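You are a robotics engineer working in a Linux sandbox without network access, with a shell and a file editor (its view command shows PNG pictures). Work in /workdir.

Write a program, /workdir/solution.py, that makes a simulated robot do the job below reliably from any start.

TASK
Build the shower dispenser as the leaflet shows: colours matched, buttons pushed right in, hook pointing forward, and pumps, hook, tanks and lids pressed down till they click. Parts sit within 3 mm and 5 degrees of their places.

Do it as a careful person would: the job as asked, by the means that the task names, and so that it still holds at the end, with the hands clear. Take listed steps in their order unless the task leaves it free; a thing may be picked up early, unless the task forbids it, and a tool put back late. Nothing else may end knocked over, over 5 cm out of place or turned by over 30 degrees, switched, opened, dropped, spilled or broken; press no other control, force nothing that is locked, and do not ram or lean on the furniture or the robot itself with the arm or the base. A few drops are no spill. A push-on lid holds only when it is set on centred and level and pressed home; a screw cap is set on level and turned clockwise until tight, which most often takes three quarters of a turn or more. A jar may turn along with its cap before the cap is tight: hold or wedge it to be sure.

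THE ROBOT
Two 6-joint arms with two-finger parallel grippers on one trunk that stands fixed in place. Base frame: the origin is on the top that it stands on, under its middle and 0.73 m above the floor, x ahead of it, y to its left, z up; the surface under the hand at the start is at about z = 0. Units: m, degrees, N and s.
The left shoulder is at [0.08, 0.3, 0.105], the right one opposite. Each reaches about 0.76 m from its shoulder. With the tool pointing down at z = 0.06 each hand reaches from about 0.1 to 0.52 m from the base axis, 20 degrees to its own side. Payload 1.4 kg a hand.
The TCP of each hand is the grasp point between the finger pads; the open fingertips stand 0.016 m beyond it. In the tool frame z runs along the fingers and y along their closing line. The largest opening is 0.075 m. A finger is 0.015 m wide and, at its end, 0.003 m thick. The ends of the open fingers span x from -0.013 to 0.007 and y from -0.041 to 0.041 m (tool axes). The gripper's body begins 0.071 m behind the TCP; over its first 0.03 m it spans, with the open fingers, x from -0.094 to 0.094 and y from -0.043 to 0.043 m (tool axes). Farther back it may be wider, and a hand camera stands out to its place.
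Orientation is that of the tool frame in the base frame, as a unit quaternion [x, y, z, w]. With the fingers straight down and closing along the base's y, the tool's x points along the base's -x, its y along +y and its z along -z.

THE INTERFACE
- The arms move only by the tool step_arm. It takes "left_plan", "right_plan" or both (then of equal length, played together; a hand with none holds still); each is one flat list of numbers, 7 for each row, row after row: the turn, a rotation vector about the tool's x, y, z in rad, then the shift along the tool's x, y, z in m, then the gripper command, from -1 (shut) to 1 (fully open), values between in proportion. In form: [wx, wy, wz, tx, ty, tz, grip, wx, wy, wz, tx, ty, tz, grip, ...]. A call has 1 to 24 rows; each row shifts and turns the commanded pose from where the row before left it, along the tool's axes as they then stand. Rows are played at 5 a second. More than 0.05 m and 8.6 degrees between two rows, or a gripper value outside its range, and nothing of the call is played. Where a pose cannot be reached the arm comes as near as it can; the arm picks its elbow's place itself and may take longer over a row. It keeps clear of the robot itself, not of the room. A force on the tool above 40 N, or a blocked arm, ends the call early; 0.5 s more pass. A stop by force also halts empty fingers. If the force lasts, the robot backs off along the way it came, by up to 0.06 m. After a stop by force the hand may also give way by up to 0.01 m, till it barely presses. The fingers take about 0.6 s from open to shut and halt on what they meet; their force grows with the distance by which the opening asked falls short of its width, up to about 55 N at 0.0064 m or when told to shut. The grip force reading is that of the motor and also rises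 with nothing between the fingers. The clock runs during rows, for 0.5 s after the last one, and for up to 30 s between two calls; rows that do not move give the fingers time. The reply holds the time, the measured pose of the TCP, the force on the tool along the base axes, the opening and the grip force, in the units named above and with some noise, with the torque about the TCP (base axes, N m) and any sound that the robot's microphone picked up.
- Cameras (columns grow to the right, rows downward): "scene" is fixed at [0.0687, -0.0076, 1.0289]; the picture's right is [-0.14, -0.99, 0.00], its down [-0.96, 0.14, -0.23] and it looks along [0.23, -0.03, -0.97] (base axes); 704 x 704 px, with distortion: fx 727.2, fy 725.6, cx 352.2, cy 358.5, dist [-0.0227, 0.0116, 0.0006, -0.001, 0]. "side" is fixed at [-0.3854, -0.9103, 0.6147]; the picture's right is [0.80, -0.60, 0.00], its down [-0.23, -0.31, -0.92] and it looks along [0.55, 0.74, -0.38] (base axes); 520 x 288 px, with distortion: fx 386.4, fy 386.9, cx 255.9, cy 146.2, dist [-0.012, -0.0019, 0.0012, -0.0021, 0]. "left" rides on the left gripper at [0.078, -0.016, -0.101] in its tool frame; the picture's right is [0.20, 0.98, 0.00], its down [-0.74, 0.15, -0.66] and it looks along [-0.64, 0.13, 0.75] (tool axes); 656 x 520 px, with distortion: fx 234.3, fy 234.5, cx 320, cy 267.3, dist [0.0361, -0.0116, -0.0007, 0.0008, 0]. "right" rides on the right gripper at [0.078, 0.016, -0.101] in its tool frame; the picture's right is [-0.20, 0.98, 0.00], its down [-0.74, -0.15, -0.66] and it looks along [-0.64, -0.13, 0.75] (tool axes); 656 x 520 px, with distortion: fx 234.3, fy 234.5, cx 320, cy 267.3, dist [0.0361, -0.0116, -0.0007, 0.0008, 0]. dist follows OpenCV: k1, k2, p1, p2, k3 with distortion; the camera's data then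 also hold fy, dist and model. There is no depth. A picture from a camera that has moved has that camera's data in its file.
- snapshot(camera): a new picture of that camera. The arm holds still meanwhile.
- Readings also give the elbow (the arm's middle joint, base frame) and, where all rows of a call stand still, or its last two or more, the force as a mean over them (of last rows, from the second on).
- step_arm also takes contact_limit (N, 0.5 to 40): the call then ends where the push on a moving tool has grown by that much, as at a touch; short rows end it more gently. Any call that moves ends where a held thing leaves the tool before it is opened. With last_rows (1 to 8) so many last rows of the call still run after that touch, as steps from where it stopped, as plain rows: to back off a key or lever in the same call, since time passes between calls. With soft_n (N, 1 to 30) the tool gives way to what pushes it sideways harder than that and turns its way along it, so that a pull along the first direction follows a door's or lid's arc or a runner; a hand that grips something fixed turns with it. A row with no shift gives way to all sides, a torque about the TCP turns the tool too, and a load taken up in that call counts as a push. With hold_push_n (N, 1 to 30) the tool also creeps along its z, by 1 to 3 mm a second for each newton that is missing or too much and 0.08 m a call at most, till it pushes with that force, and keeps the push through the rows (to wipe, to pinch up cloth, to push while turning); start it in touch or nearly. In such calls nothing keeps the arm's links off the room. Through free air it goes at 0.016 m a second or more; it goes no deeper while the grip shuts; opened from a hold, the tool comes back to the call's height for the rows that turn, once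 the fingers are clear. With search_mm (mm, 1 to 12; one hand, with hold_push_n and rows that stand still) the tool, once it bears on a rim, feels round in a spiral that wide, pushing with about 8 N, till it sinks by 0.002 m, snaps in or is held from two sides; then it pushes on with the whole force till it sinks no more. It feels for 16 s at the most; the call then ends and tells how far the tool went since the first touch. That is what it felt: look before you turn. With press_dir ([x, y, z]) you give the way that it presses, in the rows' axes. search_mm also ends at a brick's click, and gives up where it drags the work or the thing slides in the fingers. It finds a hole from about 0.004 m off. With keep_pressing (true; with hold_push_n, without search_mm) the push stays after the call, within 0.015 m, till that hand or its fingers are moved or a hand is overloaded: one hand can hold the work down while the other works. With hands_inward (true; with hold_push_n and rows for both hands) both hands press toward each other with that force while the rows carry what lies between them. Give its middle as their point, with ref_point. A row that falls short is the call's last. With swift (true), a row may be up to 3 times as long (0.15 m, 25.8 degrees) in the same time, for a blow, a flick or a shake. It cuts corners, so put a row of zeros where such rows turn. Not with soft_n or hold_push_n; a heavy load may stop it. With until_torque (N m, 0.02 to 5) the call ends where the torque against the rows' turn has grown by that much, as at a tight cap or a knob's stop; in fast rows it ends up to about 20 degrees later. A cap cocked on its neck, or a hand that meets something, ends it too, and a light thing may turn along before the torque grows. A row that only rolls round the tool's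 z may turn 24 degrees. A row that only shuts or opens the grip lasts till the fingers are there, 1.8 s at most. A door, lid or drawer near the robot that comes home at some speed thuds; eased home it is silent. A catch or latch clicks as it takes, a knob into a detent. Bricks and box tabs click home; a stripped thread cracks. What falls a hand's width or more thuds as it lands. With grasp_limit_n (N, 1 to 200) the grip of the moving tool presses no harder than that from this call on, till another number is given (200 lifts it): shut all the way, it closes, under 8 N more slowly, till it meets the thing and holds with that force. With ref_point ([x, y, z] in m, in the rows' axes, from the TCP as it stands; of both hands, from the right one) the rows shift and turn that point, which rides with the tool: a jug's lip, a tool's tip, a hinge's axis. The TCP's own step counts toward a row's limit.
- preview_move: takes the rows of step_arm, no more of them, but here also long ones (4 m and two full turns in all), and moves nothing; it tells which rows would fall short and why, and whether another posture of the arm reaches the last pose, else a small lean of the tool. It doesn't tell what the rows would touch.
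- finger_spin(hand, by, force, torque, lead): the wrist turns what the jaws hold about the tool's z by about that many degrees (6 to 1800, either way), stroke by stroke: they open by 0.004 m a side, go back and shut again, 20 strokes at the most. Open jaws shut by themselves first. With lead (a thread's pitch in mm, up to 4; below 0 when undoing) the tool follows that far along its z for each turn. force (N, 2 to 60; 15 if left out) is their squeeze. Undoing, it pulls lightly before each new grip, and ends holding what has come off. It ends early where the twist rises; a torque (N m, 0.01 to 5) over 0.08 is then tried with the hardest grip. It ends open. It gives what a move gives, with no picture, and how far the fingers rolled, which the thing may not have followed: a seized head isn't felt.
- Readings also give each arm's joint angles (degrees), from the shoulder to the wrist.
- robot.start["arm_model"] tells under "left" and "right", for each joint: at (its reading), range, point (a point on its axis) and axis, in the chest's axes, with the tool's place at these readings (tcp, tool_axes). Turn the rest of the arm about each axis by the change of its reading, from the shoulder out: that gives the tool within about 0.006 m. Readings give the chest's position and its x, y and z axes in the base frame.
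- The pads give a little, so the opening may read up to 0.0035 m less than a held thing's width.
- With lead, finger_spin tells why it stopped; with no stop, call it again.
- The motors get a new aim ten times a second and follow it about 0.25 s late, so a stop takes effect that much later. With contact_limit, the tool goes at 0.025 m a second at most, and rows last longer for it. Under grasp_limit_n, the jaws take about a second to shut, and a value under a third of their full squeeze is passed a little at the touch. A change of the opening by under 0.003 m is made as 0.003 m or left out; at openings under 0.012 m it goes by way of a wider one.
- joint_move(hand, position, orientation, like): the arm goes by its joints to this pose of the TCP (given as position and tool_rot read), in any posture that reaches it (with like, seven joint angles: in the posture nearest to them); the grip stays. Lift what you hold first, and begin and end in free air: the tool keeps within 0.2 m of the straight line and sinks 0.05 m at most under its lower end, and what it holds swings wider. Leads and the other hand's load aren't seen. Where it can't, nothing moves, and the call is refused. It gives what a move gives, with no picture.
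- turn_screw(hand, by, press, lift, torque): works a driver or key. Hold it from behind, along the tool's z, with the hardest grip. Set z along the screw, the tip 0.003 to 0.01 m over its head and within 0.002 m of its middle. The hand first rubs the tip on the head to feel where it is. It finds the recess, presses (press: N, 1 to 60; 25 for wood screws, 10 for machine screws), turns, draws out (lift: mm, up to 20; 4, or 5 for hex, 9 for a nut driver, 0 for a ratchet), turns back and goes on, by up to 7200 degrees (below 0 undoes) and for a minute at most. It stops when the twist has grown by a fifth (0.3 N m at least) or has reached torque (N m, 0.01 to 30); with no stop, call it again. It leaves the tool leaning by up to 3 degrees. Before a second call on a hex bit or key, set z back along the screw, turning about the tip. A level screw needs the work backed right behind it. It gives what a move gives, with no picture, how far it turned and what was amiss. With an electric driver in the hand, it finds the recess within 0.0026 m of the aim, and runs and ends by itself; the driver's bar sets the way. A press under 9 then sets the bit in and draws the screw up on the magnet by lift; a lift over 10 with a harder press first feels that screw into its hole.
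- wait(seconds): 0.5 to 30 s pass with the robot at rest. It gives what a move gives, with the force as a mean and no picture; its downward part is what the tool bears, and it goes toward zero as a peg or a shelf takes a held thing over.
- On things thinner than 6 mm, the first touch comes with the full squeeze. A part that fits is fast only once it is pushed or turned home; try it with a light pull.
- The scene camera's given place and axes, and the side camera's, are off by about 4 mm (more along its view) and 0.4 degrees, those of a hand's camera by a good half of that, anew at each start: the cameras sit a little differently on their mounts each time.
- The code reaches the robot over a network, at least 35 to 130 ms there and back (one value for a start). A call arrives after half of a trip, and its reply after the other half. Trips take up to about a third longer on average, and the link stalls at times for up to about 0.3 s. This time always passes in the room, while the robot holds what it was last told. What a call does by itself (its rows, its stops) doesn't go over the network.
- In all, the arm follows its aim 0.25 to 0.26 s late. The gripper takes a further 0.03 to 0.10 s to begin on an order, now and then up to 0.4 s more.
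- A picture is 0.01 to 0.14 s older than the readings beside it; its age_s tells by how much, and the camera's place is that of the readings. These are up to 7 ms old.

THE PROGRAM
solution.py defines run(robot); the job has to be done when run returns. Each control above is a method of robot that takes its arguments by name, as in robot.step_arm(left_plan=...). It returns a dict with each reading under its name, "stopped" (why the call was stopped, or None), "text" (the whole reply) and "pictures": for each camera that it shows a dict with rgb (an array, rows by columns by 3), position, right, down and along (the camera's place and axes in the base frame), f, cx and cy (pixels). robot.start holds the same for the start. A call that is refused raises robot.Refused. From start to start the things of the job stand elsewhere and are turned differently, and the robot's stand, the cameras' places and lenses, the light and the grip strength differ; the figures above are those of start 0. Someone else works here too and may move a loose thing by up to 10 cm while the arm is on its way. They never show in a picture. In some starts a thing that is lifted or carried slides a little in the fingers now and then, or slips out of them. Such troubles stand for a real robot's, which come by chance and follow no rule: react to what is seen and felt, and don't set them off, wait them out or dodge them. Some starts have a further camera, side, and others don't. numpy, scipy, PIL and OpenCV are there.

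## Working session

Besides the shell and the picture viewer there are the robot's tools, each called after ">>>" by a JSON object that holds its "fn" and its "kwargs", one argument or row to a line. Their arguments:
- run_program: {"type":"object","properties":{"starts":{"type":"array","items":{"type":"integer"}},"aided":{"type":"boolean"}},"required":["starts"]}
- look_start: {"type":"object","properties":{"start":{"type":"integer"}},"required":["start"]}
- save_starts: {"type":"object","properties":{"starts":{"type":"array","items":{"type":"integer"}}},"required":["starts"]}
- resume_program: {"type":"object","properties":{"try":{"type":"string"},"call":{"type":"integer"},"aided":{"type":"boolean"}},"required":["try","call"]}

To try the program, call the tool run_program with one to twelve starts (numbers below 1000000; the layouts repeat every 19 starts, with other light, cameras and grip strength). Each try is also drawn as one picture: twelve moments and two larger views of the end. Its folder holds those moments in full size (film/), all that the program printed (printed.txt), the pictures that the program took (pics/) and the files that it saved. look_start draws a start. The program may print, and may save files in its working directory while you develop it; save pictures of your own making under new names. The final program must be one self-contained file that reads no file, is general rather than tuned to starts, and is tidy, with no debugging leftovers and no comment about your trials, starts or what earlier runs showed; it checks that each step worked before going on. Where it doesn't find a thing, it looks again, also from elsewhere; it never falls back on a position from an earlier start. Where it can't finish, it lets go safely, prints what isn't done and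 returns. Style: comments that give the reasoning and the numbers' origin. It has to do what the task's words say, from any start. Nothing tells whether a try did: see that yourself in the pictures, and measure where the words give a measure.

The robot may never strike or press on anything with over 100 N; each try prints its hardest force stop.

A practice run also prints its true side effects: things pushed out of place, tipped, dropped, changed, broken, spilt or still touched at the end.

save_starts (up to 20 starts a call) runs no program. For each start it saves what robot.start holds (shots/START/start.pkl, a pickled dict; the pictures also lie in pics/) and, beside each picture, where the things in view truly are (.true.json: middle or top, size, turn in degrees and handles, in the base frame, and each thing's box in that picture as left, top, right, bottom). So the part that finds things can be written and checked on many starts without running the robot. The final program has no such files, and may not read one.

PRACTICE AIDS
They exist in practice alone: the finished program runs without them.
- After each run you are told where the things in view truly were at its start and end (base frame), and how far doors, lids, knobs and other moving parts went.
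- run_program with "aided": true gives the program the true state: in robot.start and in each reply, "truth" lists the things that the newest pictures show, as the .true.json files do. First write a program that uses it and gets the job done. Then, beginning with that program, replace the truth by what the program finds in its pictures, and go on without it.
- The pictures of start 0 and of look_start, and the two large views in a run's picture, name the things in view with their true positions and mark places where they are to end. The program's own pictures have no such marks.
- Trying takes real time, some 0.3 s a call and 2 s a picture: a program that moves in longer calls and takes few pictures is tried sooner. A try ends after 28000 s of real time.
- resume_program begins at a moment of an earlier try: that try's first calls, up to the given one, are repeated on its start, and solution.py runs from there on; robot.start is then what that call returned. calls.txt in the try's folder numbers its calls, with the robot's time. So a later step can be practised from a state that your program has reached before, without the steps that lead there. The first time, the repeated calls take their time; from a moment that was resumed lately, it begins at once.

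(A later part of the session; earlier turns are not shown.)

```bash
cd /workdir && cat src/a_geometry.py src/b_shapes.py src/e_kit.py
```

```text
import contextlib
import itertools
from dataclasses import dataclass

import cv2
import numpy as np
from scipy.sparse.csgraph import dijkstra
from scipy.spatial import ConvexHull
from scipy.spatial.transform import Rotation

MM, DEG = 0.001, np.pi / 180
X, Y, Z = np.eye(3)


# --------------------------------------------------------------------------
# Rigid motions. Poses are 4 x 4 matrices; all of these also take stacks.
# --------------------------------------------------------------------------

def rigid(turn=np.eye(3), place=np.zeros(3)):
    turn, place = np.asarray(turn, float), np.asarray(place, float)
    pose = np.zeros(np.broadcast_shapes(turn.shape[:-2], place.shape[:-1]) + (4, 4))
    pose[..., :3, :3], pose[..., :3, 3], pose[..., 3, 3] = turn, place, 1
    return pose


def shift(by):
    return rigid(place=by)


def spin(vector):
    """The pose that turns by a rotation vector."""
    vector = np.asarray(vector, float)
    turn = Rotation.from_rotvec(vector.reshape(-1, 3)).as_matrix()
    return rigid(turn.reshape(vector.shape[:-1] + (3, 3)))


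def about(axis, radians):
    return spin(np.multiply.outer(radians, axis))


def inverse(pose):
    turn = np.swapaxes(pose[..., :3, :3], -1, -2)
    return rigid(turn, -(turn @ pose[..., :3, 3:])[..., 0])


def twist(six):
    """The pose of a rotation vector and a shift, given as six numbers."""
    six = np.asarray(six, float)
    return shift(six[..., 3:]) @ spin(six[..., :3])


def untwist(pose):
    vector = Rotation.from_matrix(pose[..., :3, :3].reshape(-1, 3, 3)).as_rotvec()
    return np.concatenate([vector.reshape(pose.shape[:-2] + (3,)), pose[..., :3, 3]], -1)


def carry(pose, points):
    """Points (n x 3) of a frame, as seen from outside it."""
    return points @ np.swapaxes(pose[..., :3, :3], -1, -2) + pose[..., None, :3, 3]


def length(vectors):
    return np.linalg.norm(vectors, axis=-1)


def unit(vectors):
    vectors = np.asarray(vectors, float)
    return vectors / (length(vectors)[..., None] + 1e-12)


def across(vector, axis):
    """The length of a vector's part at right angles to an axis."""
    return length(np.cross(vector, axis))


def between(a, b):
    """The angle between two unit vectors."""
    return np.arccos(np.clip((a * b).sum(-1), -1, 1))


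def apart(a, b):
    """The distance and the angle between two poses."""
    step = untwist(inverse(a) @ b)
    return length(step[..., 3:]), length(step[..., :3])


def spread(degrees, millimetres):
    """Standard deviations of a pose, from one or three numbers of each kind."""
    return np.r_[np.broadcast_to(degrees, 3) * DEG, np.broadcast_to(millimetres, 3) * MM]


# --------------------------------------------------------------------------
# The arms. Joints: base yaw, shoulder, elbow, wrist pitch, wrist tilt, roll,
# signed alike for both arms. The lengths are those of robot.start["arm_model"].
# --------------------------------------------------------------------------

SIDE = {"left": 1, "right": -1}
SHOULDER_OUT, UPPER_ARM, FOREARM, WRIST = 0.020, 0.264, 0.2522, 0.074
FOREARM_BEND = 13.76 * DEG
TOOL = np.array([0.044, 0, 0.1663])  # the TCP, from where the tilt and roll axes cross
# The base could swing farther, but there is no work behind the robot.
# The elbow and the tilt also keep off the angles at which the arm loses a freedom.
LOWEST = np.array([-125, -88, 32, -88, -78, -118]) * DEG
HIGHEST = np.array([125, 118, 175, 88, 78, 118]) * DEG
FULL_GAP = 0.075
STIFFNESS = np.array([80, 80, 80, 10, 10, 10])  # N m per radian: the force read against the lag
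MOST_LEAD = 10 * DEG                            # with a larger lag the arm counts as blocked


def links(base, q):
    """The frames of the upper arm, forearm, wrist and tool at joint angles q."""
    q = np.asarray(q, float)
    upper = (shift(base) @ about(Z, q[..., 0]) @ shift(SHOULDER_OUT * X)
             @ about(Y, q[..., 1]))
    fore = upper @ shift(UPPER_ARM * Z) @ about(Y, q[..., 2] - FOREARM_BEND)
    wrist = fore @ shift(FOREARM * Z) @ about(Y, q[..., 3] + FOREARM_BEND)
    tool = wrist @ shift(WRIST * Z) @ about(X, q[..., 4]) @ about(Z, q[..., 5]) @ shift(TOOL)
    return upper, fore, wrist, tool


def forward(base, q):
    return links(base, q)[3]


def solve(base, pose):
    """Joint angles, elbow up, for tool poses; NaN where the arm is too short."""
    turn = pose[..., :3, :3]
    crossing = pose[..., :3, 3] - turn @ TOOL - base
    yaw = np.arctan2(crossing[..., 1], crossing[..., 0])
    cos, sin = np.cos(yaw)[..., None], np.sin(yaw)[..., None]
    outward = cos * turn[..., 0, :] + sin * turn[..., 1, :]
    sideways = cos * turn[..., 1, :] - sin * turn[..., 0, :]
    pitch = (np.arctan2(outward[..., 2], turn[..., 2, 2]) + np.pi / 2) % (2 * np.pi) - np.pi / 2
    tilt = -np.arcsin(np.clip(sideways[..., 2], -1, 1))
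    roll = np.arctan2(sideways[..., 0], sideways[..., 1])
    out = length(crossing[..., :2]) - SHOULDER_OUT - WRIST * np.sin(pitch)
    up = crossing[..., 2] - WRIST * np.cos(pitch)
    bend = (out ** 2 + up ** 2 - UPPER_ARM ** 2 - FOREARM ** 2) / (2 * UPPER_ARM * FOREARM)
    bend = np.arccos(np.where(abs(bend) <= 1, bend, np.nan))
    shoulder = np.arctan2(out, up) - np.arctan2(FOREARM * np.sin(bend),
                                                UPPER_ARM + FOREARM * np.cos(bend))
    elbow = bend + FOREARM_BEND
    return np.stack([yaw, shoulder, elbow, pitch - shoulder - elbow, tilt, roll], -1)


def jacobian(q):
    """The tool's twist, in its own axes, for a small turn of each joint."""
    return untwist(inverse(forward(X, q)) @ forward(X, q + 1e-5 * np.eye(6))).T / 1e-5


def leads(q, point, force):
    """How far each joint's aim must lead for a point of the tool to push with a force."""
    moved = carry(forward(X, q[..., None, :] + 1e-5 * np.eye(7, 6)), point[..., None, None, :])[..., 0, :]
    return (moved[..., :6, :] - moved[..., 6:, :]) @ force / 1e-5 / STIFFNESS


def limit_gap(q):
    """The angle left to the nearest limit; below zero if out of reach."""
    q = np.asarray(q, float)
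    lean = np.sin(np.cumsum(q[..., 1:4], -1) - [0, FOREARM_BEND, 0])
    out = SHOULDER_OUT + lean @ [UPPER_ARM, FOREARM, WRIST]
    # With the wrist over the base's axis, the base's angle is undefined: stay 6 cm in front.
    gap = np.minimum(np.minimum(q - LOWEST, HIGHEST - q).min(-1), (out - 0.06) / 0.3)
    return np.nan_to_num(gap, nan=-1)


# --------------------------------------------------------------------------
# Shapes of the kit, as edges to look for. Sizes are in mm, measured from
# close-ups. In every part's frame z is up and -x the front when it is built in.
# --------------------------------------------------------------------------

COLOURS = ("blue", "pink", "green")
LOOKS = COLOURS + ("light", "dark", "grey", "black", "brown", "yellow", "barrel", "nozzle", "crease")


class Shape:
    """Sample points on edges, each with the look of its inner side, and convex solids."""

    def __init__(self, spacing):
        self.spacing, self.rows, self.solids, self.corners = spacing, [], [], np.zeros((0, 3))

    def edge(self, a, b, look, face, inward=None, hidden=(0, 0, 0)):
        """Seen while `face` is turned to the camera and `hidden` is not."""
        a, b = np.asarray(a, float), np.asarray(b, float)
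        along, count = unit(b - a), max(1, round(length(b - a) / self.spacing))
        inward = np.cross(face, along) if inward is None else inward
        for share in (np.arange(count) + 0.5) / count:
            self.rows.append([*(a + share * (b - a)) * MM, *along, *unit(inward), *face, *hidden,
                              LOOKS.index(look)])

    def patch(self, outline, look):
        """A flat mark; its outline runs anticlockwise as seen from outside."""
        face = unit(np.cross(outline[1] - outline[0], outline[2] - outline[1]))
        for a, b in zip(outline, np.roll(outline, -1, 0)):
            self.edge(a, b, look, face)

    def solid(self, points, look=None, where=lambda middle: True):
        """A convex solid: it hides what is behind it, and shows its silhouette."""
        hull = ConvexHull(points)
        self.solids.append(np.unique(hull.equations.round(6), axis=0) * [1, 1, 1, MM])
        self.corners = np.vstack([self.corners, points[hull.vertices] * MM])
        for corners, plane, beside in zip(hull.simplices, hull.equations, hull.neighbors):
            for k, other in enumerate(hull.equations[beside, :3]):
                a, b = points[np.delete(corners, k)]
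                if look and plane[:3] @ other < 0.9999 and where((a + b) / 2):
                    self.edge(a, b, look, plane[:3], -plane[:3] - other, other)

    def finish(self):
        table = np.array(self.rows).reshape(-1, 16)
        self.points, self.along, self.inward, self.face, self.hidden = np.hsplit(table[:, :15], 5)
        self.look = table[:, 15].astype(int)
        return self

    @staticmethod
    def joined(members):
        """One shape made of several, each at its pose."""
        whole = Shape(0)
        for shape, pose in members:
            ways = [way @ pose[:3, :3].T for way in (shape.along, shape.inward, shape.face, shape.hidden)]
            whole.rows += list(np.hstack([carry(pose, shape.points), *ways, shape.look[:, None]]))
            whole.solids += [planes @ inverse(pose) for planes in shape.solids]
        return whole.finish()


def ring(radius, z, sides=24):
    angle = np.arange(sides) * 2 * np.pi / sides
    return np.c_[radius * np.cos(angle), radius * np.sin(angle), np.full(sides, z)]


def rounded(half, radius, z):
    """A square with round corners."""
    angle = np.array([0, 30, 60, 90]) * DEG
    return np.array([[(half - radius) * sx + radius * np.cos(a + k * np.pi / 2),
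                      (half - radius) * sy + radius * np.sin(a + k * np.pi / 2), z]
                     for k, (sx, sy) in enumerate([(1, 1), (-1, 1), (-1, -1), (1, -1)])
                     for a in angle])


def oblong(middle, u, v):
    return np.array([middle - u - v, middle + u - v, middle + u + v, middle - u + v])


def block(low, high):
    return np.array(list(itertools.product(*zip(low, high))), float)


def rod(a, b, radius):
    along = unit(np.subtract(b, a))
    circle = ring(radius, 0, 12) @ np.array([Y, np.cross(along, Y), along])
    return np.vstack([circle + a, circle + b])


def pump_shape():
    shape = Shape(3)
    shape.solid(np.vstack([ring(10.3, -23), ring(11.8, -21), ring(11.8, 6.3)]), "barrel")
    shape.solid(np.vstack([ring(9, 6.3), ring(9, 19.3), ring(6.1, 23)]), "nozzle")
    shape.patch(ring(9, 6.3, 18), "light")   # the nozzle's foot
    shape.patch(ring(3.75, 23, 16), "dark")  # its bore
    return shape.finish()


def button_shape(colour):
    shape = Shape(3)
    half = np.array([19.0, 18.0, 11.0])
    shape.solid(np.vstack([block(cut - half, half - cut) for cut in 1.2 * (1 - np.eye(3))]), colour)
    for a, b in itertools.combinations([X, Y, Z, -X, -Y, -Z], 2):
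        if a @ b == 0:
            middle, along = (a + b) * (half - 0.55), np.cross(a, b) * (half - 3)
            shape.edge(middle - along, middle + along, "crease", a - b / 9, b - a, a / 9 - b)
    return shape.finish()


def lid_shape(colour):
    shape = Shape(3)
    shape.solid(np.vstack([rounded(27, 7.5, -3), rounded(27, 7.5, 7), rounded(24.5, 5, 9)]), colour)
    shape.solid(np.vstack([rounded(21, 4, -9), rounded(23, 4, -3)]))
    return shape.finish()


def tank_shape(colour):
    """Clear walls, with a band round the foot and a label on every side."""
    shape = Shape(4)
    band = (-45.3, -27.5)
    shape.solid(np.vstack([rounded(27, 7, -47.5), rounded(27, 7, 47.5)]), "grey",
                where=lambda middle: not band[0] < middle[2] < band[1])
    for out in (X, Y, -X, -Y):
        side = np.cross(Z, out)
        shape.patch(oblong(27.2 * out + 2.5 * Z, 19 * side, 22.5 * Z), colour)
        for z, inward in zip(band, (Z, -Z)):
            middle = 27.2 * out + z * Z
            shape.edge(middle - 20 * side, middle + 20 * side, colour, out, inward)
    return shape.finish()


def hook_shape():
    """A chrome block, whose upright faces mirror the board, and its wire."""
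    shape = Shape(2.5)
    shape.solid(block([-12, -8, -22], [12, 8, 22]))
    for out in (Y, -Y):
        shape.patch(oblong(8 * out, 11.8 * np.cross(Z, out), 21.8 * Z), "grey")
    shape.patch(oblong(22 * Z, 11.8 * X, 7.8 * Y), "grey")
    shape.solid(rod([-12, 0, 12], [-30, 0, 12], 3.2), "grey")
    shape.solid(rod([-30, 0, 12], [-34, 0, 24], 3.2), "grey")
    return shape.finish()


# The body's frame lies on the table under the middle of its outline.
BOARD_TOP, DECK, FRONT, PLATE_TOP = 12, 62, -40.5, 102
BAY = {"blue": 77, "pink": 13, "green": -51}  # y of each colour's column
HOLE_X, SLOT, WINDOW_Z = 7.5, np.array([4.5, -97.5, DECK]), 38


def body_shape():
    shape = Shape(4)
    for colour, y in BAY.items():
        shape.patch(oblong(np.array([-29.5, y, DECK]), 7 * X, 28 * Y), colour)
        shape.patch(ring(12.5, DECK) + [HOLE_X, y, 0], "dark")
        shape.patch(oblong(np.array([FRONT, y, WINDOW_Z]), -18.5 * Y, 11.5 * Z), "dark")
        shape.patch(oblong(np.array([FRONT, y, 55.8]), -28 * Y, 4.4 * Z), colour)
    shape.patch(oblong(SLOT, 12.5 * X, 8.5 * Y), "dark")
    shape.edge([-40.6, 106, DECK], [-40.6, -106, DECK], "light", Z)
    shape.edge([-36, -111.1, DECK], [36, -111.1, DECK], "light", Z)
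    shape.edge([34, 111.1, DECK], [-36, 111.1, DECK], "light", Z)
    shape.edge([40.6, -106, DECK], [40.6, -86, DECK], "light", Z)
    shape.edge([40.5, -85, 101.6], [40.5, 107, 101.6], "grey", Z)
    shape.solid(block([FRONT, -111, BOARD_TOP], [40.5, 111, DECK]))
    shape.solid(block([36.5, -85, DECK], [40.5, 107, 101.6]))
    # The board's outline, far out, steadies the tilt of a view.
    shape.spacing = 12
    shape.patch(block([-133.4, -345.3, 0], [142.3, 371.2, 11.4])[[1, 5, 7, 3]], "brown")
    return shape.finish()


def leaflet_shape():
    """The card in its own frame: it stands on the y axis and faces -x."""
    shape = Shape(10)
    shape.patch(oblong(152 * Z, -210 * Y, 151 * Z), "grey")
    shape.solid(block([0, -210, 0], [3, 210, 304]))
    shape.spacing = 4
    for colour, y in zip(COLOURS, (-122, -148, -174)):  # the lids in the plan view
        shape.patch(oblong(np.array([0, y, 69]), -11 * Y, 12 * Z), colour)
    return shape.finish()


def finger_shape(gap):
    """Both fingers in the tool frame, as their own camera sees them."""
    shape = Shape(2)
    to_camera = unit([0.6, 0, -0.8])
    for side in (1, -1):
        def at(x, y, z):
            return np.array([x, side * (y + gap / MM / 2), z])
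        shape.edge(at(5.7, 3.1, 15), at(5.8, 7.5, -11), "dark", to_camera, -side * Y)
        shape.edge(at(5.8, 7.5, -11), at(6, 21.6, -45), "dark", to_camera, -side * Y)
        for _ in range(3):
            shape.edge(at(5.7, 0.6, 16.2), at(5.7, 2.2, 16.2), "dark", to_camera, -Z)
        shape.edge(at(-9, -0.15, 12), at(-38, 1.05, -21), "dark", to_camera, side * Y)
        for corners in ([(5.7, 0, 16.2), (5.7, 3, 16.2), (-6, 0, 16.2), (-6, 3, 16.2),
                         (6, 0, -11), (6, 7.5, -11), (-29, 0, -11), (-29, 7.5, -11)],
                        [(6, 0, -11), (6, 7.5, -11), (-29, 0, -11), (-29, 7.5, -11),
                         (7, 2, -68), (7, 30, -62), (-75, 2, -62), (-75, 30, -62)]):
            shape.solid(np.array([at(*corner) for corner in corners]))
    shape.solid(block([-95, -70, -110], [10, 70, -64]))
    return shape.finish()


# --------------------------------------------------------------------------
# The kit: how each kind of part can lie, can be held, and goes in.
# --------------------------------------------------------------------------

PAD = 10 * MM  # the spot of the pads that is put on a part, along the tool's z
UPRIGHT, ON_BACK, UPSIDE_DOWN = about(Y, np.array([0, 90, 180]) * DEG)
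ON_LEFT, ON_RIGHT = about(X, np.array([-90, 90]) * DEG)


class Kind:
    """Lengths are given in mm, and turns in degrees.

    boxes:  corners of the boxes that the part fills, its main one first
    twins:  the turns that leave it the same
    rests:  how it can lie, each with the turn about z after which that repeats
    usual:  how many of these, from the first, it is usually found in
    grips:  closing axis, point between the pads, and a cost for being less good
    seat:   its middle when home, in the body's frame, with y counted from its column
    way:    the direction in which it goes in
    travel: how far it goes in
    carried: how much of that it goes in the fingers
    lead:   the points by which it comes, counted back from where it enters
    slack:  how far beside its seat the play and the chamfers still guide it in
    """

    def __init__(self, name, shape, boxes, twins, rests, usual, grips, seat, way, travel, carried, lead, slack):
        self.name, self.shape, self.twins, self.rests, self.usual = name, shape, twins, rests, usual
        self.boxes = [box(*corners) for corners in boxes]
        self.half, self.way = self.boxes[0][1], way
        self.seat, self.lead = np.multiply(seat, MM), np.multiply(lead, MM)
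        self.travel, self.carried, self.slack = travel * MM, carried * MM, slack * MM
        self.nose = way * (abs(way) @ self.half)  # the middle of the end that goes in first
        self.balls = np.vstack([self.fill(*one) for one in self.boxes])
        holds, known = [], np.zeros((0, 4, 4))
        for axis, point, cost in grips:
            facing = rigid(np.array([np.cross(axis, np.roll(axis, 1)), axis, np.roll(axis, 1)]).T)
            width = 2 * self.half @ abs(axis)
            for angle in np.arange(0, 360, 10) * DEG:
                grasp = shift(np.multiply(point, MM)) @ facing @ about(Y, angle) @ shift(-PAD * Z)
                gaps = box_gaps(carry(grasp, hand_points(width + 2 * MM)), HAND_BALLS[:, 3], self.boxes)
                if gaps.min() > 0.5 * MM and (abs(known - grasp).max((1, 2)) > 1e-4).all():
                    holds.append((grasp, width, cost))
                    known = np.vstack([known, twins @ grasp])
        self.grasps, self.widths, self.costs = (np.array(column) for column in zip(*holds))

    @staticmethod
    def fill(pose, half):
        """Balls that fill a box."""
        count = np.ceil(half / (14 * MM))
        middles = np.array(list(itertools.product(*((2 * np.arange(n) + 1) / n - 1 for n in count))))
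        return np.c_[carry(pose, middles * half), np.full(len(middles), 0.85 * length(half / count))]

    def lying(self, rest, period, step):
        """It rests this way at the origin, turned in steps."""
        height = self.half @ abs(rest[2, :3])
        return shift(height * Z) @ about(Z, np.arange(0, period, step) * DEG) @ rest


def turns(count):
    return about(Z, np.arange(count) * 2 * np.pi / count)


PUMP = Kind("pump", lambda _: pump_shape(), [([-12, -12, -23], [12, 12, 23])], turns(24),
            rests=[(ON_BACK, 360), (UPRIGHT, 1)], usual=2,
            grips=[(X, (0, 0, 0), 0), (Z, (0, 0, 0), 0.5), (-Z, (0, 0, 0), 0.5)],
            seat=(HOLE_X, 0, 55), way=-Z, travel=30, carried=10, lead=[(0, 0, 25)], slack=2)
BUTTON = Kind("button", button_shape, [([-19, -18, -11], [19, 18, 11])],
              spin(np.pi * np.array([0 * X, X, Y, Z])),
              rests=[(UPRIGHT, 180), (ON_BACK, 180), (ON_LEFT, 180)], usual=1,
              grips=[(Y, (-7, 0, 0), 0), (X, (0, 0, 0), 0), (Z, (0, 0, 0), 0.1)],
              seat=(-33.5, 0, WINDOW_Z), way=X, travel=26, carried=10, lead=[(-25, 0, 0), (-28, 0, 15)], slack=1.7)
HOOK = Kind("hook", lambda _: hook_shape(),
            [([-12, -8, -22], [12, 8, 22]), ([-33, -3, 9], [-12, 3, 15]), ([-37, -3, 9], [-28, 3, 25])],
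            turns(1), rests=[(ON_LEFT, 360), (ON_RIGHT, 360), (UPRIGHT, 360), (ON_BACK, 360)], usual=3,
            grips=[(way * axis, point, cost) for way in (1, -1) for axis, point, cost in
                   ((Y, (0, 0, 8), 0), (X, (0, 3, -3), 0.1), (X, (0, -3, -3), 0.1), (Z, (2, 0, 0), 0.2))],
            seat=(SLOT[0], SLOT[1], 58), way=-Z, travel=26, carried=8, lead=[(0, 0, 25)], slack=1.5)
TANK = Kind("tank", tank_shape, [([-27, -27, -47.5], [27, 27, 47.5])], turns(4),
            rests=[(ON_BACK, 360), (UPRIGHT, 90), (UPSIDE_DOWN, 90)], usual=2,
            grips=[(X, (0, 0, z), cost) for z, cost in ((-28, 0.2), (-8, 0.05), (12, 0), (32, 0.05))],
            seat=(HOLE_X, 0, DECK + 47.5), way=-Z, travel=16, carried=16, lead=[(-12, 0, 8), (-65, 0, 12)], slack=4)
LID = Kind("lid", lid_shape, [([-27, -27, -9], [27, 27, 9])], turns(4),
           rests=[(UPRIGHT, 90)], usual=1,
           grips=[(X, (0, 0, 6), 0)],
           seat=(HOLE_X, 0, DECK + 98), way=-Z, travel=6, carried=4, lead=[(0, 0, 22)], slack=2.3)
STEPS = (PUMP, BUTTON, HOOK, TANK, LID)  # the leaflet's order; its step 1 stands in the jig


class Part:
    def __init__(self, kind, colour=None):
        self.kind, self.colour, self.shape = kind, colour, kind.shape(colour)
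        self.name = f"{colour} {kind.name}" if colour else kind.name
        self.pose = None     # None while it is held or not found
        self.seat = None     # the seat that it has been put into
        self.home = self.held = False
        self.attempts = 0

    def boxes(self):
        return [(self.pose @ pose, half) for pose, half in self.kind.boxes]

    def corners(self):
        return carry(self.pose, self.shape.corners)
```

```bash
cd /workdir && cat src/c_vision.py src/d_space.py
```

```text
# --------------------------------------------------------------------------
# Vision: fitting a shape's edges to pictures.
# --------------------------------------------------------------------------

def soft(value, width):
    return 1 / (1 + np.exp(np.clip(-value / width, -20, 20)))


def sample(image, pixels):
    """Bilinear look-up of an n x m array of pixels."""
    return cv2.remap(image, pixels.astype(np.float32), None, cv2.INTER_LINEAR,
                     borderMode=cv2.BORDER_REPLICATE)


def given_pose(picture):
    axes = np.array([picture["right"], picture["down"], picture["along"]]).T
    return rigid(Rotation.from_matrix(axes).as_matrix(), picture["position"])


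class View:
    """A picture, its camera's pose, and how much each pixel has each look."""

    def __init__(self, picture, pose, solids=()):
        self.pose, self.solids = pose, list(solids)
        self.rgb = picture["rgb"].astype(np.float32)
        self.focal = np.array([picture["f"], picture.get("fy", picture["f"])])
        self.centre = np.array([picture["cx"], picture["cy"]])
        self.lens = np.array(picture.get("dist", np.zeros(5)), float)
        self.size = np.array(self.rgb.shape[1::-1])
        # Ratios of the channels stay put when the light changes. As logarithms
        # (red / green, blue / green), the board is at (0.31, -0.16).
        red, green, blue = np.log(cv2.GaussianBlur(self.rgb, (0, 0), 0.7) + 8).transpose(2, 0, 1)
        u, v, level = red - green, blue - green, (red + green + blue) / 3
        board = (abs(u - 0.31) < 0.12) & (abs(v + 0.16) < 0.12) & (abs(level - 4.45) < 0.45)
        middle = 4.5
        if board.mean() > 0.02:
            u, v = u - np.median(u[board]) + 0.31, v - np.median(v[board]) - 0.16
            middle = np.median(level[board])
        # The limits lie between white (0.05, 0) and each colour with the lamp's glare on it.
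        tints = np.array([np.minimum(v - u - 0.16, -u - 0.03), np.minimum(u - 0.15, u + 1.5 * v - 0.26),
                          np.minimum(-u, -v) - 0.06])
        grey = soft(0.23 - u + v, 0.05) * soft(-tints.max(0), 0.035)
        # A part tints the white beside it, so its own fuller colour must count for more.
        colours = list(soft(tints, 0.035) * np.clip(0.7 + tints, 0.7, 1.2))
        bright = soft(level - middle - 0.2, 0.1)
        brown = soft(u - 0.22, 0.03) * soft(-v, 0.03) * soft(middle + 0.5 - level, 0.1)
        # A pump is told from the board by its hue, and from grey things by its brightness.
        black, white = grey * (1 - bright), grey * bright
        self.looks = np.array(colours + [2 * level, -2 * level, grey, black, brown, soft(-v - 0.8, 0.05),
                                         0.8 * (black - level), 0.5 * (white + grey + level), 2 * level],
                              np.float32)
        # How much a step in brightness, either way, counts for an edge of each look.
        self.blind = 1.0 * (np.array(LOOKS) == "crease")

    def project(self, points):
        local = (points - self.pose[:3, 3]) @ self.pose[:3, :3]
        flat = local[..., :2] / np.maximum(local[..., 2:], 0.01)
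        x, y = flat[..., 0], flat[..., 1]
        k1, k2, p1, p2, k3 = self.lens
        r2 = np.minimum(x * x + y * y, 3.6)  # the lens model folds back beyond the corners
        gain = 1 + r2 * (k1 + r2 * (k2 + r2 * k3))
        bent = np.stack([x * gain + 2 * p1 * x * y + p2 * (r2 + 2 * x * x),
                         y * gain + 2 * p2 * x * y + p1 * (r2 + 2 * y * y)], -1)
        return bent * self.focal + self.centre

    def at_height(self, pixels, z):
        """Where the rays of these pixels meet a level plane."""
        flat = cv2.undistortPoints(((pixels - self.centre) / self.focal).reshape(-1, 1, 2),
                                   np.eye(3), self.lens)[:, 0]
        rays = np.c_[flat, np.ones(len(flat))] @ self.pose[:3, :3].T
        eye = self.pose[:3, 3]
        return eye + rays * ((z - eye[2]) / np.minimum(rays[:, 2], -1e-3))[:, None]

    def scale(self, point):
        """Pixels per metre at a point."""
        return self.focal[0] / np.maximum((point - self.pose[:3, 3]) @ self.pose[:3, 2], 0.03)

    def outline(self, corners):
        """A mask of what a convex thing with these corners covers."""
        pairs = np.array(list(itertools.combinations(corners, 2)))
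        points = np.linspace(pairs[:, 0], pairs[:, 1], 12).reshape(-1, 3)
        points = points[unit(points - self.pose[:3, 3]) @ self.pose[:3, 2] > 0.3]
        mask = np.zeros(self.size[::-1], np.uint8)
        if len(points) > 2:
            cv2.fillConvexPoly(mask, cv2.convexHull(np.rint(self.project(points)).astype(np.int32)), 1)
        return mask

    def blobs(self, look, z, allowed, least=0.5):
        """Patches of a look, laid on a level plane: their points and areas."""
        mask = (self.looks[LOOKS.index(look)] > least).astype(np.uint8) & allowed
        mask = cv2.morphologyEx(mask, cv2.MORPH_OPEN, np.ones((3, 3), np.uint8))
        for contour in cv2.findContours(mask, cv2.RETR_LIST, cv2.CHAIN_APPROX_NONE)[0]:
            if cv2.contourArea(contour, oriented=True) < 0:  # the others are holes
                points = self.at_height(contour[:, 0].astype(float), z)
                yield points, cv2.contourArea(points[:, :2].astype(np.float32))

    def sees(self, points, solids=()):
        """Which points are in the picture, with no solid in front of them."""
        pixels, eye = self.project(points), self.pose[:3, 3]
        seen = ((pixels > 3) & (pixels < self.size - 4)).all(1)
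        seen &= (points - eye) @ self.pose[:3, 2] > 0.02
        for planes in self.solids + list(solids):
            start = planes[:, :3] @ eye + planes[:, 3]
            rate = (points[seen] - eye) @ planes[:, :3].T
            share = -start / np.where(abs(rate) < 1e-12, 1e-12, rate)
            enter = np.where(rate < 0, share, 0).max(1)
            leave = np.where(rate >= 0, share, 1).min(1)
            seen[seen] = np.maximum(enter, 0) >= np.minimum(leave, 1)
        return seen

    def edges(self, shape, pose, solids=()):
        """The edge samples in sight: numbers, points, pixels and inward normals."""
        to_eye = unit(carry(inverse(pose), self.pose[None, :3, 3]) - shape.points)
        least = np.where(shape.hidden.any(1), 0, 0.15)  # marks blur at a grazing angle
        # An edge seen end on covers few pixels, so it keeps only as few of its samples.
        kept = np.arange(len(least)) * 0.618 % 1 < 1.25 * across(shape.along, to_eye)
        index = np.flatnonzero(kept & ((shape.face * to_eye).sum(1) > least)
                               & ((shape.hidden * to_eye).sum(1) <= 0))
        points = carry(pose, shape.points[index])
        seen = self.sees(points, list(solids) + placed(shape, pose, -0.4 * MM))
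        index, points = index[seen], points[seen]
        pixels = self.project(points)
        along, inward = (self.project(points + 1e-4 * way[index] @ pose[:3, :3].T) - pixels
                         for way in (shape.along, shape.inward))
        normals = unit(along[:, ::-1] * [-1, 1])
        return index, points, pixels, normals * np.sign((normals * inward).sum(1))[:, None]

    def contrast(self, looks, pixels, normals, reach):
        """How much more of its look lies inside each edge than outside it."""
        inner, outer = (np.clip(np.rint(pixels + way * reach * normals), 0, self.size - 1).astype(int)
                        for way in (1, -1))
        step = self.looks[looks, inner[..., 1], inner[..., 0]] - self.looks[looks, outer[..., 1], outer[..., 0]]
        if self.blind[looks].any():
            plain = self.looks[-1, inner[..., 1], inner[..., 0]] - self.looks[-1, outer[..., 1], outer[..., 0]]
            step = np.where(self.blind[looks], np.maximum(step, self.blind[looks] * np.minimum(abs(plain), 1)), step)
        return np.clip(step, -0.5, 1)

    def search(self, looks, pixels, normals, reach):
        """The offset of the best edge along each normal, and its strength (0 to 1)."""
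        offsets = np.arange(-round(2 * reach), round(2 * reach) + 1) / 2
        line = pixels[:, None] + offsets[:, None] * normals[:, None]
        across = normals[:, None]
        step = length(sample(self.rgb, line + across / 2) - sample(self.rgb, line - across / 2))
        match = sum(self.contrast(looks[:, None], line, across, r) for r in (1.6, 2.8)) / 2
        strength = np.clip(1.3 * match, 0, 1) * np.minimum(1.3 * step / (step + 10), 1)
        peak = (step[:, 1:-1] >= step[:, 2:]) & (step[:, 1:-1] > step[:, :-2])
        strength = strength[:, 1:-1] * peak
        best = (strength * np.exp(-0.5 * (offsets[1:-1] / reach) ** 2)).argmax(1)
        row = np.arange(len(best))
        a, b, c = (step[row, best + k] for k in range(3))
        fine = np.clip(0.5 * (a - c) / np.minimum(a - 2 * b + c, -1e-6), -1, 1)
        return offsets[best + 1] + fine / 2, strength[row, best]

    def slopes(self, points, normals, frame):
        """Pixels that each edge moves along its normal for a twist in `frame`."""
        local = (points - self.pose[:3, 3]) @ self.pose[:3, :3]
        pull = normals * self.focal / local[:, 2:]
        pull = np.c_[pull, -(pull * local[:, :2]).sum(1) / local[:, 2]]
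        pull = pull @ self.pose[:3, :3].T @ frame[:3, :3]
        return np.c_[np.cross(carry(inverse(frame), points), pull), pull]


def placed(shape, pose, grow=1.5 * MM):
    """A shape's solids at a pose, as planes."""
    back = inverse(pose)
    return [planes @ back - [0, 0, 0, grow] for planes in shape.solids]


@dataclass
class Fit:
    pose: np.ndarray
    score: float        # the share of the edges in sight that were found in place
    count: int          # edge samples in sight
    weight: np.ndarray  # what the pictures tell of a twist in the fit's frame (1 / covariance)

    @property
    def merit(self):
        """The edges explained, beyond the 0.3 of them that chance may give."""
        return (self.score - 0.3) * self.count


def fit(views, shape, guess, sigma, frame=None, solids=()):
    """The pose of a shape that is off `guess` by about `sigma`, a twist in `frame`."""
    frame = shift(guess[:3, 3]) if frame is None else frame
    local = inverse(frame) @ guess
    rng = np.random.default_rng(0)

    def sightings(six):
        pose = frame @ twist(six) @ local
        found = [(view, *view.edges(shape, pose, solids)) for view in views]
        return [entry for entry in found if len(entry[1])]

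    def doubt(found, sigma):
        """By how many pixels the edges may be off."""
        return max([np.sqrt(((view.slopes(points, normals, frame) * sigma) ** 2).sum(1).mean())
                    for view, _, points, _, normals in found], default=0)

    # Far off, nearest edges mislead: draw poses and keep the best, in rounds.
    six, width = np.zeros(6), sigma
    found = sightings(six)
    for _ in range(7):
        off = doubt(found, width)
        if off < 1.5:
            break
        draws = six + width * np.r_[np.zeros((1, 6)), rng.normal(size=(300, 6))]
        poses, merit = frame @ twist(draws) @ local, -0.7 * ((draws / sigma) ** 2).sum(1)
        for view, index, points, _, normals in found:
            pick = rng.permutation(len(index))[:200]
            pixels = view.project(carry(poses, shape.points[index[pick]]))
            widest = np.maximum(5 * MM * view.scale(points[pick, None]), 5)  # within the narrower marks
            for reach in (2, np.clip(off / 2, 3, widest)):
                merit += view.contrast(shape.look[index[pick]], pixels, normals[pick], reach).sum(1) / 2
        best = draws[np.argsort(-merit)[:15]]
        six, width = best[:7].mean(0), 0.25 * width + 0.75 * best.std(0)
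        found = sightings(six)

    # Then Gauss-Newton on the distances to the edges, searching ever nearer.
    weight, hits = np.zeros((6, 6)), [np.zeros(0)]
    for reach in (6, 4, 3, 2.5, 2, 2):
        if not found:
            break
        # Close by, the 0.25 mm to which a shape is known count for more than the blur.
        coarse = np.concatenate([np.hypot(0.95, 0.35 * MM * view.scale(points))
                                 for view, _, points, _, _ in found])
        reach = min(reach, 2 + 2 * doubt(found, sigma))
        slope, offset, strength = (np.concatenate(column) for column in zip(*[
            (view.slopes(points, normals, frame),
             *view.search(shape.look[index], pixels, normals, reach * np.median(coarse) ** 2))
            for view, index, points, pixels, normals in found]))
        slope, offset, step = slope / coarse[:, None], offset / coarse, np.zeros(6)
        for _ in range(4):
            miss = offset - slope @ step
            trust = strength / (1 + (miss / (reach / 4)) ** 2) / (reach / 3) ** 2
            weight = slope.T @ (trust[:, None] * slope)
            step = np.linalg.solve(weight + np.diag(sigma ** -2.0),
                                   slope.T @ (trust * offset) - six / sigma ** 2)
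        hits = [strength * np.exp(-0.5 * ((offset - slope @ step) / 0.8) ** 2)]
        six = untwist(twist(step) @ twist(six))
        found = sightings(six)
    hits = hits[0]
    return Fit(frame @ twist(six) @ local, hits.sum() / max(len(hits), 1), len(hits), weight)


def sweep(view, shape, poses, span, solids=()):
    """Slide a shape over the table from each pose; the best places, likeliest first."""
    step = 3 * MM if max(span) < 0.06 else 5 * MM
    slides = np.stack(np.meshgrid(*(np.arange(-s, s + MM, step) for s in span)), -1).reshape(-1, 2)
    results = []
    for pose in poses:
        index, points, pixels, normals = view.edges(shape, pose, solids)
        if len(index) < 12:
            continue
        pick = np.unique(np.linspace(0, len(index) - 1, 90).astype(int))
        rates = np.array([view.project(points[pick] + MM * way) - pixels[pick] for way in (X, Y)]) / MM
        moved = pixels[pick] + np.tensordot(slides, rates, 1)
        reach = max(2, step * view.scale(pose[:3, 3]))
        merit = view.contrast(shape.look[index[pick]], moved, normals[pick], reach).mean(1)
        # Of two equal matches, the one that explains more edges is the likelier.
        results.append((merit.max() * len(index) ** 0.3, shift([*slides[merit.argmax()], 0]) @ pose))
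    return [pose for _, pose in sorted(results, key=lambda result: -result[0])]


# --------------------------------------------------------------------------
# Room to move: the arm is a set of balls, and everything else a set of boxes.
# --------------------------------------------------------------------------

def hand_balls():
    """Rows of x, y, z, radius in the tool frame, and which finger carries each ball."""
    rows = []
    # A finger is a wedge: z, its thickness there, and x of its slanting back edge.
    for z, thick, back in ((14.5, 3.3, -7), (7, 4.5, -14), (-2, 6, -21), (-11, 7.5, -29),
                           (-22, 12, -38), (-35, 17.5, -48), (-52, 25, -60)):
        radius = thick / 2
        rows += [(x, side * radius, z, radius, side) for side in (1, -1)
                 for x in np.linspace(back + radius, 6 - radius, 3)]
    # The rest is padded by 4 mm or more, as the pose is less sure far from the TCP.
    rows += [(x, y, -80, 21, 0) for x in (-78, -52, -27, -3) for y in (-26, 0, 26)]  # palm
    rows += [(-44, 0, z, 38, 0) for z in (-115, -145, -175)]                         # roll motor
    rows += [(78, y, -101, 24, 0) for y in (-14, 14)]                                # camera
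    rows += [(x, 0, -118, 22, 0) for x in (15, 45)]                                  # its stalk
    rows = np.array(rows)
    return rows[:, :4] * MM, rows[:, 4]


HAND_BALLS, FINGER_OF_BALL = hand_balls()
FORE_BALLS = np.array([(0, 0, z, 0.045) for z in (0.1, 0.15, 0.2, 0.25)])
WRIST_BALLS = np.array([(x, 0, WRIST, 0.04) for x in (-0.045, 0, 0.045)])
NO_LOAD = np.zeros((0, 4))
LEVER = np.array([0.4, 0.4, 0.35, 0.25, 0.2, 0.1])  # about how far a radian moves the hand


def hand_points(gap):
    return HAND_BALLS[:, :3] + np.multiply.outer(np.multiply.outer(gap / 2, FINGER_OF_BALL), Y)


def box(low, high, frame=np.eye(4)):
    """A box, as its middle's pose and half sizes, from two corners in mm."""
    low, high = np.multiply(low, MM), np.multiply(high, MM)
    return frame @ shift((low + high) / 2), (high - low) / 2


def box_gaps(points, radii, boxes):
    """The least gap between sets of balls (... x n x 3) and each box: ... x boxes."""
    flat = np.ascontiguousarray(points.reshape(-1, 3).T, np.float32)
    back = inverse(np.array([pose for pose, _ in boxes])).astype(np.float32)
    gaps = []
    for frame, (_, half) in zip(back, boxes):
        out = abs(frame[:3, :3] @ flat + frame[:3, 3:]) - half[:, None].astype(np.float32)
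        gap = np.sqrt((np.maximum(out, 0) ** 2).sum(0)) + np.minimum(out.max(0), 0)
        gaps.append((gap.reshape(points.shape[:-1]) - radii).min(-1))
    return np.stack(gaps, -1)


def arm_balls(base, q, gap, load=NO_LOAD):
    """Middles and radii of the balls of a hand, its load, its wrist and its forearm."""
    _, fore, wrist, tool = links(base, q)
    groups = [(tool, hand_points(gap)), (tool, load[:, :3]), (wrist, WRIST_BALLS[:, :3]),
              (fore, FORE_BALLS[:, :3])]
    return (np.concatenate([carry(frame, middles) for frame, middles in groups], -2),
            np.concatenate([HAND_BALLS, load, WRIST_BALLS, FORE_BALLS])[:, 3])


def route(start, goal, room, rng):
    """Joint waypoints from start to goal, or None: a roadmap whose edges are tried lazily."""
    def far(a, b):
        return length((a - b) * LEVER)

    ends = np.array([start, goal])
    at_ends, least = room(ends), min(limit_gap(ends).min(), 0)

    def free(q):
        # 25 mm cover the sag and the corners that the lagging arm cuts. The ends may
        # have less, and from there the room must grow.
        need = (at_ends - 2 * MM + 0.1 * far(q[:, None], ends)).min(1)
        return (room(q) >= np.minimum(need, 25 * MM)) & (limit_gap(q) >= least)

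    if free(np.linspace(start, goal, int(far(start, goal) / 0.012) + 2)).all():
        return ends
    share = np.clip(rng.uniform(-0.3, 1.3, (500, 1)), 0, 1)
    noise = rng.normal([0, -0.6, -0.3, 0.3, 0, 0], 0.6, (500, 6)) * rng.uniform(0.1, 0.9, (500, 1))
    nodes = np.clip(start + share * (goal - start) + noise, LOWEST + 3 * DEG, HIGHEST - 3 * DEG)
    nodes = np.vstack([ends, nodes[free(nodes)][:120]])
    cost, tried = far(nodes[:, None], nodes) + 0.03, set()
    for _ in range(600):
        before = dijkstra(cost, indices=0, return_predecessors=True)[1]
        chain = [1]
        while chain[0] > 0:
            chain.insert(0, before[chain[0]])
        if chain[0] < 0:
            break
        for a, b in sorted(set(zip(chain, chain[1:])) - tried):
            tried.add((a, b))
            if not free(np.linspace(nodes[a], nodes[b], int(cost[a, b] / 0.012))).all():
                cost[a, b] = cost[b, a] = np.inf
                break
        else:
            return nodes[chain]
    return None
```

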